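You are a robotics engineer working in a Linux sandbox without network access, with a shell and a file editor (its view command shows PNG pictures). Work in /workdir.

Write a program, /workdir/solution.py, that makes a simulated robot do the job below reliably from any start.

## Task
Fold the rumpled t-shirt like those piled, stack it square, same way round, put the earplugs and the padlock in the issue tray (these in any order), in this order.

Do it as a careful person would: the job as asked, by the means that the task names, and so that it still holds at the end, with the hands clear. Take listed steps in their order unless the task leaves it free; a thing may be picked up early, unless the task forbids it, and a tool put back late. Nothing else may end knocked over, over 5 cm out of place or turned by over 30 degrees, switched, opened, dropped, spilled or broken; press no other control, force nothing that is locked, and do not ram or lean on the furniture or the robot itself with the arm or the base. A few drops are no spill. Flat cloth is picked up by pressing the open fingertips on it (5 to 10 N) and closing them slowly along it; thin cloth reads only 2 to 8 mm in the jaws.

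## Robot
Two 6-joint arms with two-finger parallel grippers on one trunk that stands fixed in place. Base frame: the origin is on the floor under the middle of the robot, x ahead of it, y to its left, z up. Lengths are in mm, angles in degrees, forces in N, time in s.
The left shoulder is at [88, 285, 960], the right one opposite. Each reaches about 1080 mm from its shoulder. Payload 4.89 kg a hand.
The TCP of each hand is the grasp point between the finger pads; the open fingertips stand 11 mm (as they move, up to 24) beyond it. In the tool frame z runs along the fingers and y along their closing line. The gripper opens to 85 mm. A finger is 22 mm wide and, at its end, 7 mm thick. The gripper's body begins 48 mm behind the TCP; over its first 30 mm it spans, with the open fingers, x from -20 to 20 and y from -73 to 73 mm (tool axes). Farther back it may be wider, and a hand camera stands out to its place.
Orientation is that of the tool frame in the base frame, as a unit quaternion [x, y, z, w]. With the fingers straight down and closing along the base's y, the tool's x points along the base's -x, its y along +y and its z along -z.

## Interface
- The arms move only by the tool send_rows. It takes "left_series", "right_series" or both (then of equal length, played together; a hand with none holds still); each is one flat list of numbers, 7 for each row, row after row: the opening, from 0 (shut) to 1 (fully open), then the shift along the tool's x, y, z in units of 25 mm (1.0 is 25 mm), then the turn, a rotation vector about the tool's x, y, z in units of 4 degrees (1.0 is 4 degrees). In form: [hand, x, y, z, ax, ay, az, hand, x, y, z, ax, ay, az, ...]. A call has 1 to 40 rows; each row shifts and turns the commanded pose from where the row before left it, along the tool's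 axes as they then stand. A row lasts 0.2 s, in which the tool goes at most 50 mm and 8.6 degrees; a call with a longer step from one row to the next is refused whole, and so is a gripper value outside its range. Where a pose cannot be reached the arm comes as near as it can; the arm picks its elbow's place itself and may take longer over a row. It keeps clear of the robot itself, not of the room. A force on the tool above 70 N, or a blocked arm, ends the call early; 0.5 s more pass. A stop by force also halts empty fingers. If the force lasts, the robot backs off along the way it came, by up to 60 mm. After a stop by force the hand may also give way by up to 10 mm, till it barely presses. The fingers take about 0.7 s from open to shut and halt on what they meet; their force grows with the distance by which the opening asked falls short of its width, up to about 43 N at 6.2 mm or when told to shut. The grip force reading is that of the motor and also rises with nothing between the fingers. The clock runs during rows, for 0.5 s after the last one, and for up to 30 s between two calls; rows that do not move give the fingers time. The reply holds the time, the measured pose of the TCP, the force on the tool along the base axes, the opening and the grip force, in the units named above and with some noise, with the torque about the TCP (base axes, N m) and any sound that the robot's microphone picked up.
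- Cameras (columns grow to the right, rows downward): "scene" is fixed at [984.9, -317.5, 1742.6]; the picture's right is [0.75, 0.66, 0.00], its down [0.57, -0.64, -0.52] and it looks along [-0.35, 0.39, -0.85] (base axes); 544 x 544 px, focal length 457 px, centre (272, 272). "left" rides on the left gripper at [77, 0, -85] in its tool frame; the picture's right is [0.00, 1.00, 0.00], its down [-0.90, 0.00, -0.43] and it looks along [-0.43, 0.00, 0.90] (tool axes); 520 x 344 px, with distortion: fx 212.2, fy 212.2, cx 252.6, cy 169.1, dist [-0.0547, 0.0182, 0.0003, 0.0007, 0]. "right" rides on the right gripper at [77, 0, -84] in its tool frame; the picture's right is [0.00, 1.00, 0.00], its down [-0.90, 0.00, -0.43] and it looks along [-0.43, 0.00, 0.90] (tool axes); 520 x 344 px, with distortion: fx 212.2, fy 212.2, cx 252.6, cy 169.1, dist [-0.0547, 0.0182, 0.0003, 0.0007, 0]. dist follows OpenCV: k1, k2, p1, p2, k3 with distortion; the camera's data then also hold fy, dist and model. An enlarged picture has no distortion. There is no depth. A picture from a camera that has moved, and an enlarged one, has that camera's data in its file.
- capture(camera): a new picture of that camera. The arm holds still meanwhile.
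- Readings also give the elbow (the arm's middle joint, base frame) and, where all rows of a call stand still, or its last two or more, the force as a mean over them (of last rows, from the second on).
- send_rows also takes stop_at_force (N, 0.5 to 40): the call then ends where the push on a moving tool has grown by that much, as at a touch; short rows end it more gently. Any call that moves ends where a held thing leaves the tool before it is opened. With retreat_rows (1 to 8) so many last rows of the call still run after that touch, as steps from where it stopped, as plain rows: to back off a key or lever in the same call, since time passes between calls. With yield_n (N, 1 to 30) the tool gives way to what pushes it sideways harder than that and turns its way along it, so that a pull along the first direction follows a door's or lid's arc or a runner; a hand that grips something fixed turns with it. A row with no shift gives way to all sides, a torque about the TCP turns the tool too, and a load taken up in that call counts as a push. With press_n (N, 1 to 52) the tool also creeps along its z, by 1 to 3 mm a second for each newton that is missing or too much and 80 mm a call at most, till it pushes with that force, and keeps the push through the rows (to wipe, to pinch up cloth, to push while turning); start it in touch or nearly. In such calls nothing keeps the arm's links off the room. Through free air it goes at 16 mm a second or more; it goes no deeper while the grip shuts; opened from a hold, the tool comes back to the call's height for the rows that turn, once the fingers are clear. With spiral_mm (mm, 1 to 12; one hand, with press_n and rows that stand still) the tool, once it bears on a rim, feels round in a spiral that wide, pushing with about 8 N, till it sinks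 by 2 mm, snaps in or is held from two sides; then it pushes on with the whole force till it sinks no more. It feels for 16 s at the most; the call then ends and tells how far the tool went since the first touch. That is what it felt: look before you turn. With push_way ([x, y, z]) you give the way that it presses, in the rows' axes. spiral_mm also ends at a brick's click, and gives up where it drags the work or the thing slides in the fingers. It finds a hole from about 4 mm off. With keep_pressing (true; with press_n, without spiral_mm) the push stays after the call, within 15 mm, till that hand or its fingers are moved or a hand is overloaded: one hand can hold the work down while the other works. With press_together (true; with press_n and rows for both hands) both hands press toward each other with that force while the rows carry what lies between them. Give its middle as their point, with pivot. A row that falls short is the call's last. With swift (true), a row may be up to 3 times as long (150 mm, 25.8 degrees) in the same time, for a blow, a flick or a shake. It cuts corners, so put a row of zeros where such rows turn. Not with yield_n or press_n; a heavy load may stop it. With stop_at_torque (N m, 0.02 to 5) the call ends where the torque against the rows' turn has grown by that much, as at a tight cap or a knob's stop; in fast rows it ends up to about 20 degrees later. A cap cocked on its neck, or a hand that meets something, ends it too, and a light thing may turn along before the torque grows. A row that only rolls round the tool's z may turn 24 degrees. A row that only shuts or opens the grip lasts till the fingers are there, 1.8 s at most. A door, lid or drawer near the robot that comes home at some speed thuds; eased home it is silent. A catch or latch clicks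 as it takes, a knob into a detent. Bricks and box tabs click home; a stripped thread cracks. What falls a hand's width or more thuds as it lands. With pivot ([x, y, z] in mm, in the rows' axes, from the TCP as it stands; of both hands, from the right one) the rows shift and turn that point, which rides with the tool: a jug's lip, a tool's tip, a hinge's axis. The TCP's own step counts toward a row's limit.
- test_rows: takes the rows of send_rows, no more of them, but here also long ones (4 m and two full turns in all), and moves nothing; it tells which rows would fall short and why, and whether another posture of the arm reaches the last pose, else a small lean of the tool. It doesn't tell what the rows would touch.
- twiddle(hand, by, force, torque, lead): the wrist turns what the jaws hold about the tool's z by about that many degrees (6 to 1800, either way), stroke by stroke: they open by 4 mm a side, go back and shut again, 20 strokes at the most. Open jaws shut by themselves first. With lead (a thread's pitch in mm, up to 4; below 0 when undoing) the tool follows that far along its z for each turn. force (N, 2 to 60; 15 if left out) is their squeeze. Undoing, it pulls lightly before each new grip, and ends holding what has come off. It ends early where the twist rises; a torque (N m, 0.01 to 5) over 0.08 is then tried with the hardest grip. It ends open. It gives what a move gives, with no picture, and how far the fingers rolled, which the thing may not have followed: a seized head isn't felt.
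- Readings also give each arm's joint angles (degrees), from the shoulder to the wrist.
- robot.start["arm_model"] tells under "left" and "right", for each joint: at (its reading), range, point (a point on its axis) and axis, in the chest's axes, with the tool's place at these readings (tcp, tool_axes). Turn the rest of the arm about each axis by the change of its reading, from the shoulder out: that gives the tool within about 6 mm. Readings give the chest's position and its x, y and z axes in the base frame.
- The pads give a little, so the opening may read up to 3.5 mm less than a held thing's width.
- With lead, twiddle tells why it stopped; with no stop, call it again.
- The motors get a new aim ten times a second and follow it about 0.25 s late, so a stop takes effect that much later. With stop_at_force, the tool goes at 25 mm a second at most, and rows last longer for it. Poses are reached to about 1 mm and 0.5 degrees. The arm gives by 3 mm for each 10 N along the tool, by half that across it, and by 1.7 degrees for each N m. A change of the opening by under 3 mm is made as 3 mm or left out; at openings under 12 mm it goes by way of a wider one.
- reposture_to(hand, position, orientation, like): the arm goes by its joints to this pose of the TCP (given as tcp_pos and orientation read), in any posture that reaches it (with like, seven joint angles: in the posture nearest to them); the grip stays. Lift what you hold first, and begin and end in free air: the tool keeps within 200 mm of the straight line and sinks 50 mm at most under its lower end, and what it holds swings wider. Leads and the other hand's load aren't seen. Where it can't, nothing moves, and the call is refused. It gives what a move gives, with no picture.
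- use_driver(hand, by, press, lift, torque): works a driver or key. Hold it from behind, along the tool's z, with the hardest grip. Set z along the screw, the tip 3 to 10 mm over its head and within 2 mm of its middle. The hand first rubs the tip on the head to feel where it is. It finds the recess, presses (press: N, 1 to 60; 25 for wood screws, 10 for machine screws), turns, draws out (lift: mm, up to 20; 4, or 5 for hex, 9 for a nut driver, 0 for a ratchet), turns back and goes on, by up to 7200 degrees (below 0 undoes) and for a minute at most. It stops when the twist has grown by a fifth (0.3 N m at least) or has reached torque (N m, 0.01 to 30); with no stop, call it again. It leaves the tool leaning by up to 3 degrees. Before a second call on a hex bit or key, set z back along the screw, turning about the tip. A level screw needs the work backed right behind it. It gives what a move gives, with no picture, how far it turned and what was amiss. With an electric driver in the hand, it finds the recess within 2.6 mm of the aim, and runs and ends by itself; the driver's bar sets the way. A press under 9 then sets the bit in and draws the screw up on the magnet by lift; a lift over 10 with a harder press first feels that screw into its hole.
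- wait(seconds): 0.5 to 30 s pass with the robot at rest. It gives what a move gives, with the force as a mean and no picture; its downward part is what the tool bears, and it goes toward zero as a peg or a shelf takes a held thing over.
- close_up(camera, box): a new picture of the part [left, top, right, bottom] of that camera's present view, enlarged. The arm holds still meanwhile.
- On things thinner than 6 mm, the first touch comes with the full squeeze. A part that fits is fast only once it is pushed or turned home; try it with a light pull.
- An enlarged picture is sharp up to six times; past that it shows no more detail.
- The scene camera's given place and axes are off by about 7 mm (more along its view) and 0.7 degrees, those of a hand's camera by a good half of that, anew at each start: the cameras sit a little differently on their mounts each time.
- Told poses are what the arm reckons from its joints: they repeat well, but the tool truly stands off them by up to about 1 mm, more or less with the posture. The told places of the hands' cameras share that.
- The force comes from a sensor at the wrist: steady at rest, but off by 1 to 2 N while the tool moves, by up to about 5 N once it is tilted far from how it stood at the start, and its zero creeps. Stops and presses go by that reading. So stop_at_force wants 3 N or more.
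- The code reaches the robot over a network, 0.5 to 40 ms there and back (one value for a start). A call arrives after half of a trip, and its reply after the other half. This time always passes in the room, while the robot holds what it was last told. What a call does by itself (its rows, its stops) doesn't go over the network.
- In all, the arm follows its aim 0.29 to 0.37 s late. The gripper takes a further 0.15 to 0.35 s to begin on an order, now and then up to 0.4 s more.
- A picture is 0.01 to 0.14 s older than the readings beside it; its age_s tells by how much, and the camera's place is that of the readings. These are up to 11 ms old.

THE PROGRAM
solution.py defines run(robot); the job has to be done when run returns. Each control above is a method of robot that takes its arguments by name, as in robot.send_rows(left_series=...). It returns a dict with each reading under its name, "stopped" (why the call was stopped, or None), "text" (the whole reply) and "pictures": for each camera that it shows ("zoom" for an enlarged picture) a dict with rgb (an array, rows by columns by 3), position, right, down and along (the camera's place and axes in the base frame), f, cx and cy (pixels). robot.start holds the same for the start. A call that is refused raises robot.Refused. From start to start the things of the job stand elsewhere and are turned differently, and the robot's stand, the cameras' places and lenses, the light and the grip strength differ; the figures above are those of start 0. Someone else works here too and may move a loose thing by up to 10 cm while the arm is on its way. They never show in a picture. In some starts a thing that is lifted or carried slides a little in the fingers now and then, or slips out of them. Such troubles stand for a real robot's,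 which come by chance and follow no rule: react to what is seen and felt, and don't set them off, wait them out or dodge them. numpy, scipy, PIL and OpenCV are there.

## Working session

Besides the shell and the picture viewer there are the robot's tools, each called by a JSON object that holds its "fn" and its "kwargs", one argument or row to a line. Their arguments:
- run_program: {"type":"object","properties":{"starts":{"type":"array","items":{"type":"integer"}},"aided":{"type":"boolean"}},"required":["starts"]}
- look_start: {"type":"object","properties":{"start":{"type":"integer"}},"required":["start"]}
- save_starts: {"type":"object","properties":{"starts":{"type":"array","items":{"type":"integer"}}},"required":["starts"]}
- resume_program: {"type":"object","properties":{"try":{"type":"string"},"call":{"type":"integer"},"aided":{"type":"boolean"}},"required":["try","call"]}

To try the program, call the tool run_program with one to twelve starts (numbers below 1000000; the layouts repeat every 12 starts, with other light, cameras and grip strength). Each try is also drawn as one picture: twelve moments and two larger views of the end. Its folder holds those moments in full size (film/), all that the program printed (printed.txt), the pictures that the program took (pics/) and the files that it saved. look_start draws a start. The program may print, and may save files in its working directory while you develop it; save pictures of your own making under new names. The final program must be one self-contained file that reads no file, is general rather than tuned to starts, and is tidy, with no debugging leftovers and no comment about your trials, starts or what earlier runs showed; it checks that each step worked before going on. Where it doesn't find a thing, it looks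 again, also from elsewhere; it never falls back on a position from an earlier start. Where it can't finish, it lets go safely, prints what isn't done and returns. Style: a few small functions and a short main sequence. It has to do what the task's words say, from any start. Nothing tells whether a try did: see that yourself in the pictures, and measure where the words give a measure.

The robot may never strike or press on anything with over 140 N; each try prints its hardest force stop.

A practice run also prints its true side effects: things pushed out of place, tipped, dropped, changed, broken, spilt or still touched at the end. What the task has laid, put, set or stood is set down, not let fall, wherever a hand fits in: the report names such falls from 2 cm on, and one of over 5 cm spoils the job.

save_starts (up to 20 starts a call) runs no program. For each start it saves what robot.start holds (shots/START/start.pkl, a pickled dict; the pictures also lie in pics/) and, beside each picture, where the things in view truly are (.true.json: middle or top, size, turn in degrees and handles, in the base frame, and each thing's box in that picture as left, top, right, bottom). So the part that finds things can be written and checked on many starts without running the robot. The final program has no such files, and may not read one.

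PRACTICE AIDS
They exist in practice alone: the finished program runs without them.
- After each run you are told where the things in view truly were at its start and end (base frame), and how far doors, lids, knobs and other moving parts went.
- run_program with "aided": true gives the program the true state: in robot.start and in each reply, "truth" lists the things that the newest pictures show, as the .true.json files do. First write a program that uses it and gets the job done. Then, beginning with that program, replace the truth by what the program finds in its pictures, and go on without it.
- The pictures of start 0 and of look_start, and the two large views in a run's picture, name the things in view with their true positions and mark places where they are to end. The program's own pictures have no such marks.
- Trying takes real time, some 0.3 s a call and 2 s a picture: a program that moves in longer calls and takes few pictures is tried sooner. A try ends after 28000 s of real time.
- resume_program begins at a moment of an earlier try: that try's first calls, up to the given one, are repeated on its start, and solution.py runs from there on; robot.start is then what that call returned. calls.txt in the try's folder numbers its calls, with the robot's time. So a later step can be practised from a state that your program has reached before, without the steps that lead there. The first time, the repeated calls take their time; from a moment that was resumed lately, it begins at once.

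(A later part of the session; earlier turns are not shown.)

```bash
cd /workdir && cmp solution.py /tmp/solution_043.py && echo "solution = 043 build"; python3 dev/un.py 043 4 204,205,206,207,208,209,210,212,213,214,215 1.15; cp pics/t.png pics/e043.png; sed -n 110,168p runs/043_start211/calls.txt | tr '\n' ';'; ls runs/043_start211/pics | grep png | tail -24 | tr '\n' ' '
```

```text
solution = 043 build
204 pile at start [ 930. -359.] 9.0 355 288 | stack at end [ 930. -366.] 9.3 380 293
205 pile at start [ 944. -509.] 0.0 362 288 | stack at end [ 965. -503.] 9.5 370 308
206 pile at start [ 931. -483.] -7.8 360 291 | stack at end [ 926. -487.] -7.3 384 310
207 pile at start [ 925. -395.] 3.7 359 289 | stack at end [ 920. -391.] -3.3 396 294
208 pile at start [ 894. -508.] 11.8 359 290 | stack at end [ 882. -506.] 5.9 383 303
209 pile at start [ 853. -294.] -1.6 356 292 | stack at end [ 847. -302.] 0.0 376 298
210 pile at start [ 966. -405.] -3.5 359 293 | stack at end [ 968. -407.] -2.4 371 298
212 pile at start [ 891. -393.] 0.0 360 292 | stack at end [ 888. -389.] -1.6 397 291
213 pile at start [ 975. -375.] 8.4 361 290 | stack at end [ 982. -372.] 15.0 372 305
214 pile at start [1064. -271.] 3.4 359 291 | stack at end [1063. -269.] 2.5 399 290
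215 pile at start [ 917. -509.] 13.2 357 287 | stack at end [ 913. -514.] 11.8 379 301
110 146.7 s send_rows;111 148.6 s send_rows;112 154.3 s send_rows;113 161.4 s send_rows;114 167.7 s send_rows;115 174.0 s send_rows;116 175.3 s send_rows;117 180.4 s send_rows;118 185.1 s send_rows;119 187.1 s send_rows;120 189.1 s send_rows;121 190.4 s send_rows;122 193.3 s send_rows;123 193.3 s capture;124 193.4 s capture;125 198.4 s send_rows;126 201.1 s send_rows;127 202.3 s send_rows;128 204.5 s send_rows;129 205.4 s send_rows;130 206.9 s send_rows;131 209.5 s send_rows;132 211.8 s send_rows;133 213.9 s send_rows;134 214.8 s send_rows;135 216.3 s send_rows;136 219.1 s send_rows;137 221.4 s send_rows;138 222.5 s send_rows;139 224.8 s send_rows;140 226.3 s send_rows;141 231.0 s send_rows;142 231.0 s capture;143 231.1 s capture;144 234.1 s send_rows;145 236.1 s send_rows;146 239.4 s send_rows;147 242.7 s send_rows;148 242.7 s capture;149 242.7 s capture;150 243.8 s send_rows;151 244.7 s send_rows;152 245.6 s send_rows;153 246.5 s send_rows;154 248.3 s send_rows;155 248.3 s capture;156 248.3 s capture;157 251.4 s send_rows;158 253.5 s send_rows;159 255.4 s send_rows;160 256.9 s send_rows;161 258.4 s send_rows;162 259.7 s send_rows;163 262.2 s send_rows;164 262.2 s capture;165 262.2 s capture;166 264.2 s send_rows;167 264.3 s capture;168 264.3 s capture;094_right.png 097_left.png 098_right.png 108_left.png 109_right.png 111_left.png 112_right.png 119_left.png 120_right.png 122_left.png 123_right.png 131_right.png 149_left.png 150_right.png 171_left.png 172_right.png 178_left.png 179_right.png 185_left.png 186_right.png 195_left.png 196_right.png 198_left.png 199_right.png 
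```

View /workdir/runs/043_start211/film.png

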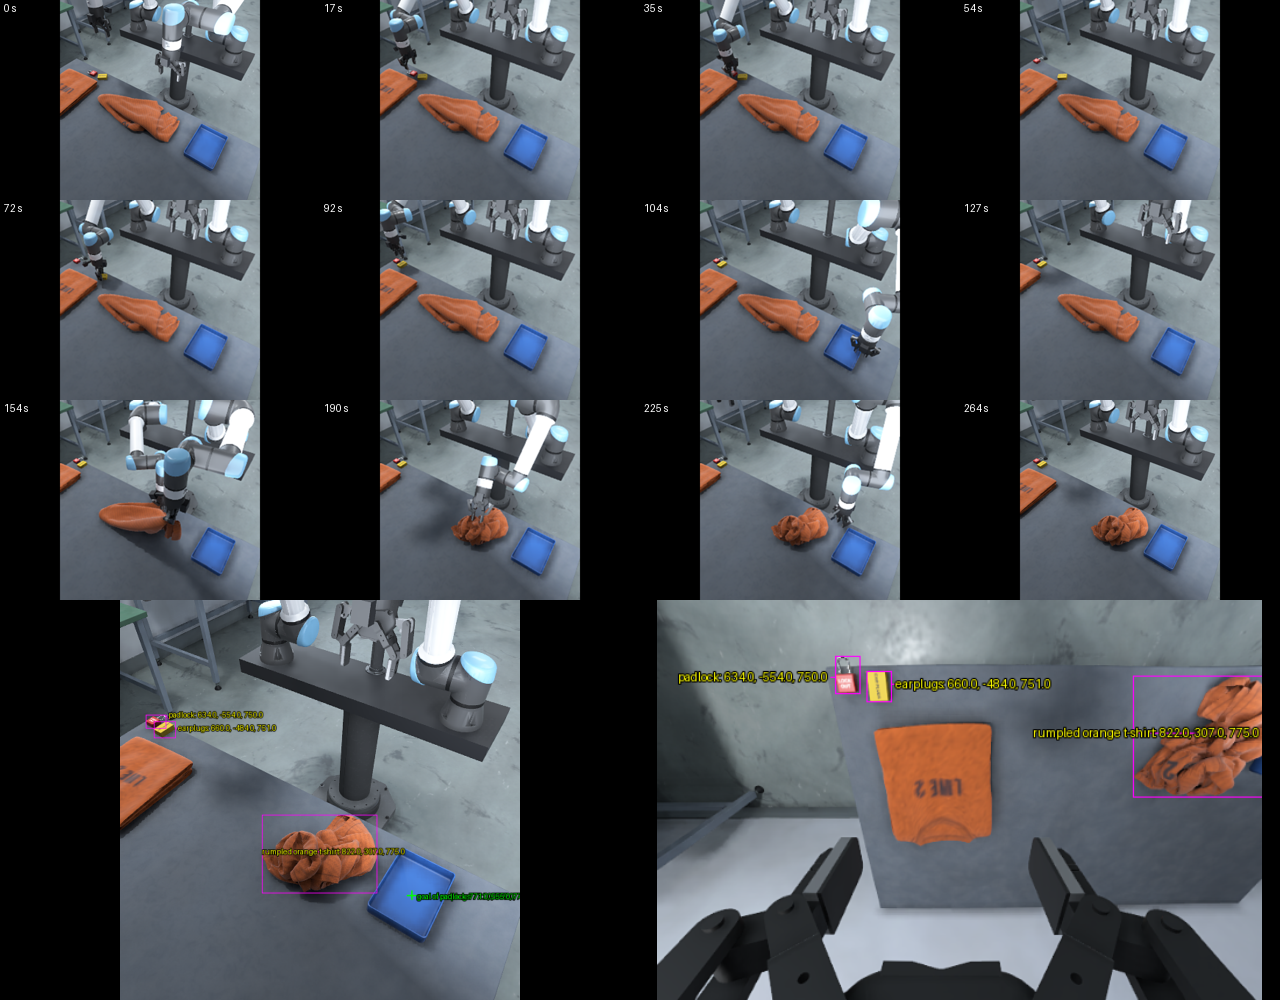

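View /workdir/pics/e043.png

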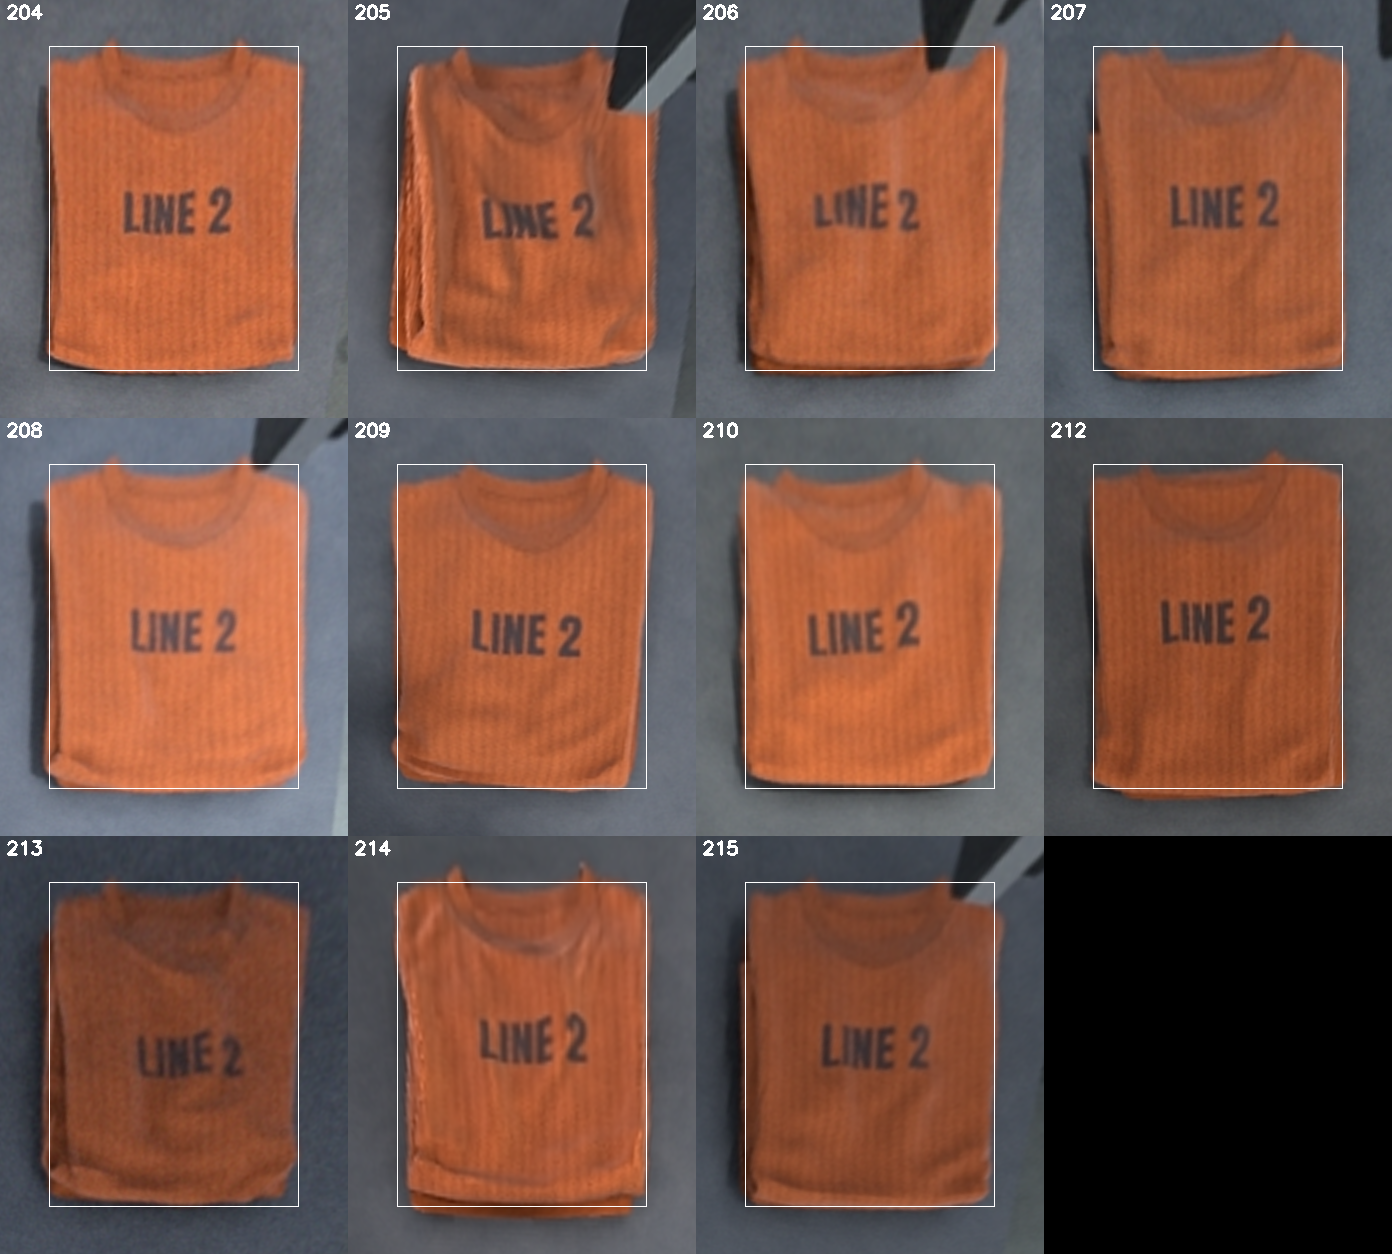

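```bash
cd /workdir && python3 dev/un2.py 043 204,205,206,207,208,209,210,212,213,214,215 1.9; cp pics/t.png pics/u6.png; cmp solution.py runs/043_start215/solution.py && echo "solution.py is the tested file"; grep -nE "open\(|truth|#dev|start [0-9]|trial" solution.py
```

```text
204 outline beyond the pile: collar end L/R [ 0. 12.] fold end L/R [2. 6.] shoulder L/R [14. 16.] fold L/R [ 8. 16.]
205 outline beyond the pile: collar end L/R [ 2. -4.] fold end L/R [3. 4.] shoulder L/R [-2.  0.] fold L/R [9. 6.]
206 outline beyond the pile: collar end L/R [10. 11.] fold end L/R [0. 4.] shoulder L/R [20. 22.] fold L/R [-2.  1.]
207 outline beyond the pile: collar end L/R [2. 9.] fold end L/R [ 7. -2.] shoulder L/R [35. 30.] fold L/R [2. 6.]
208 outline beyond the pile: collar end L/R [ 4. 13.] fold end L/R [10. 10.] shoulder L/R [18. 22.] fold L/R [4. 6.]
209 outline beyond the pile: collar end L/R [9. 7.] fold end L/R [0. 3.] shoulder L/R [ 8. 18.] fold L/R [ 2. 10.]
210 outline beyond the pile: collar end L/R [10.  8.] fold end L/R [5. 3.] shoulder L/R [12. -2.] fold L/R [13. 12.]
212 outline beyond the pile: collar end L/R [12. -6.] fold end L/R [10. -6.] shoulder L/R [34. 32.] fold L/R [12. 10.]
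213 outline beyond the pile: collar end L/R [4. 2.] fold end L/R [6. 4.] shoulder L/R [-4.  2.] fold L/R [ 6. 10.]
214 outline beyond the pile: collar end L/R [ 7. -9.] fold end L/R [4. 8.] shoulder L/R [ 2. 14.] fold L/R [10. 12.]
215 outline beyond the pile: collar end L/R [ 6. 12.] fold end L/R [2. 0.] shoulder L/R [26. 26.] fold L/R [2. 5.]
solution.py is the tested file
```

View /workdir/pics/u6.png

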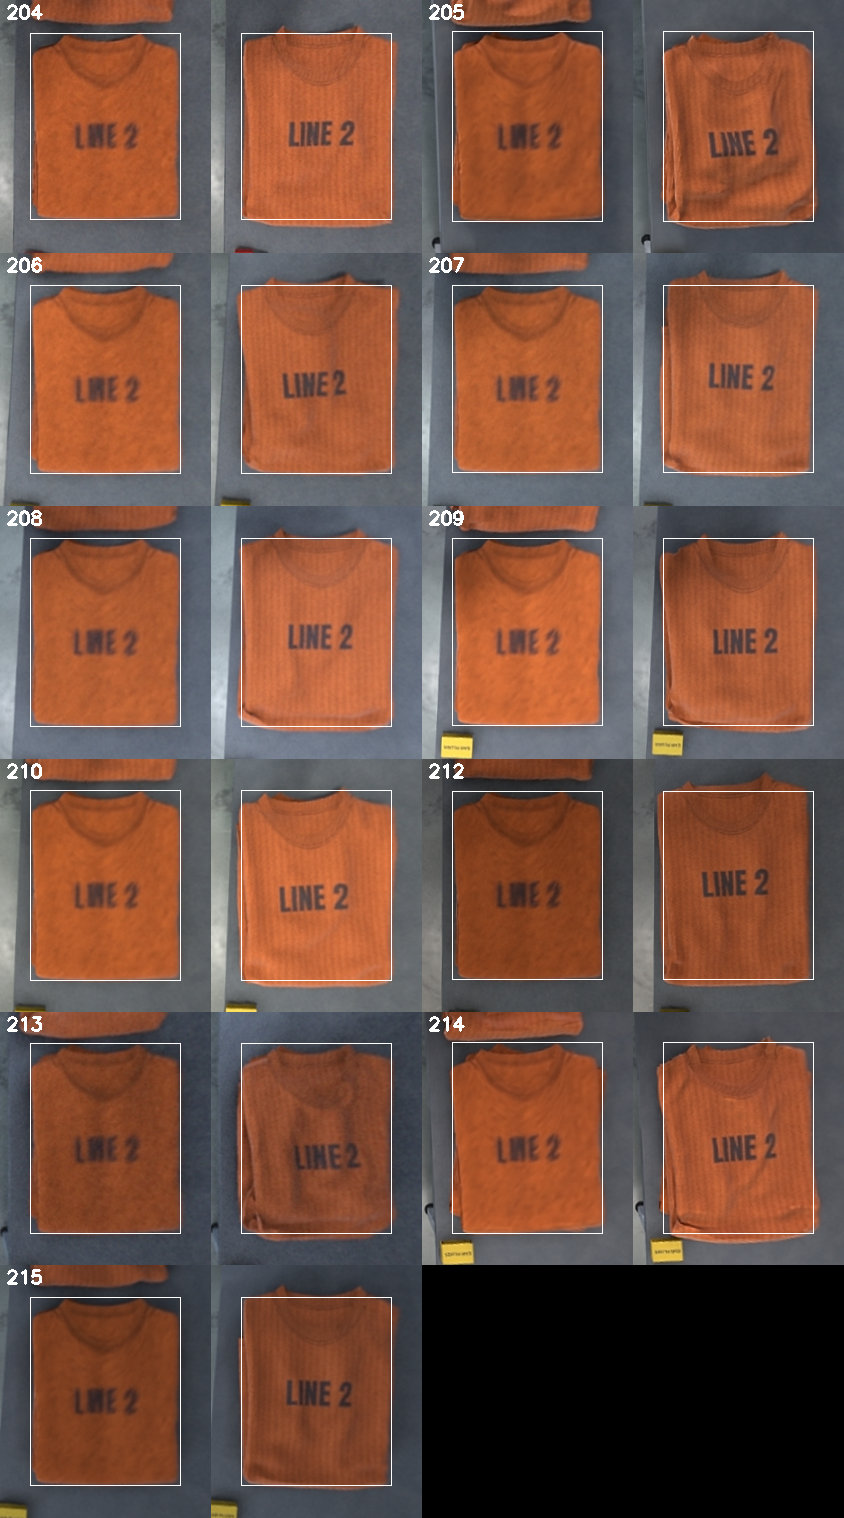

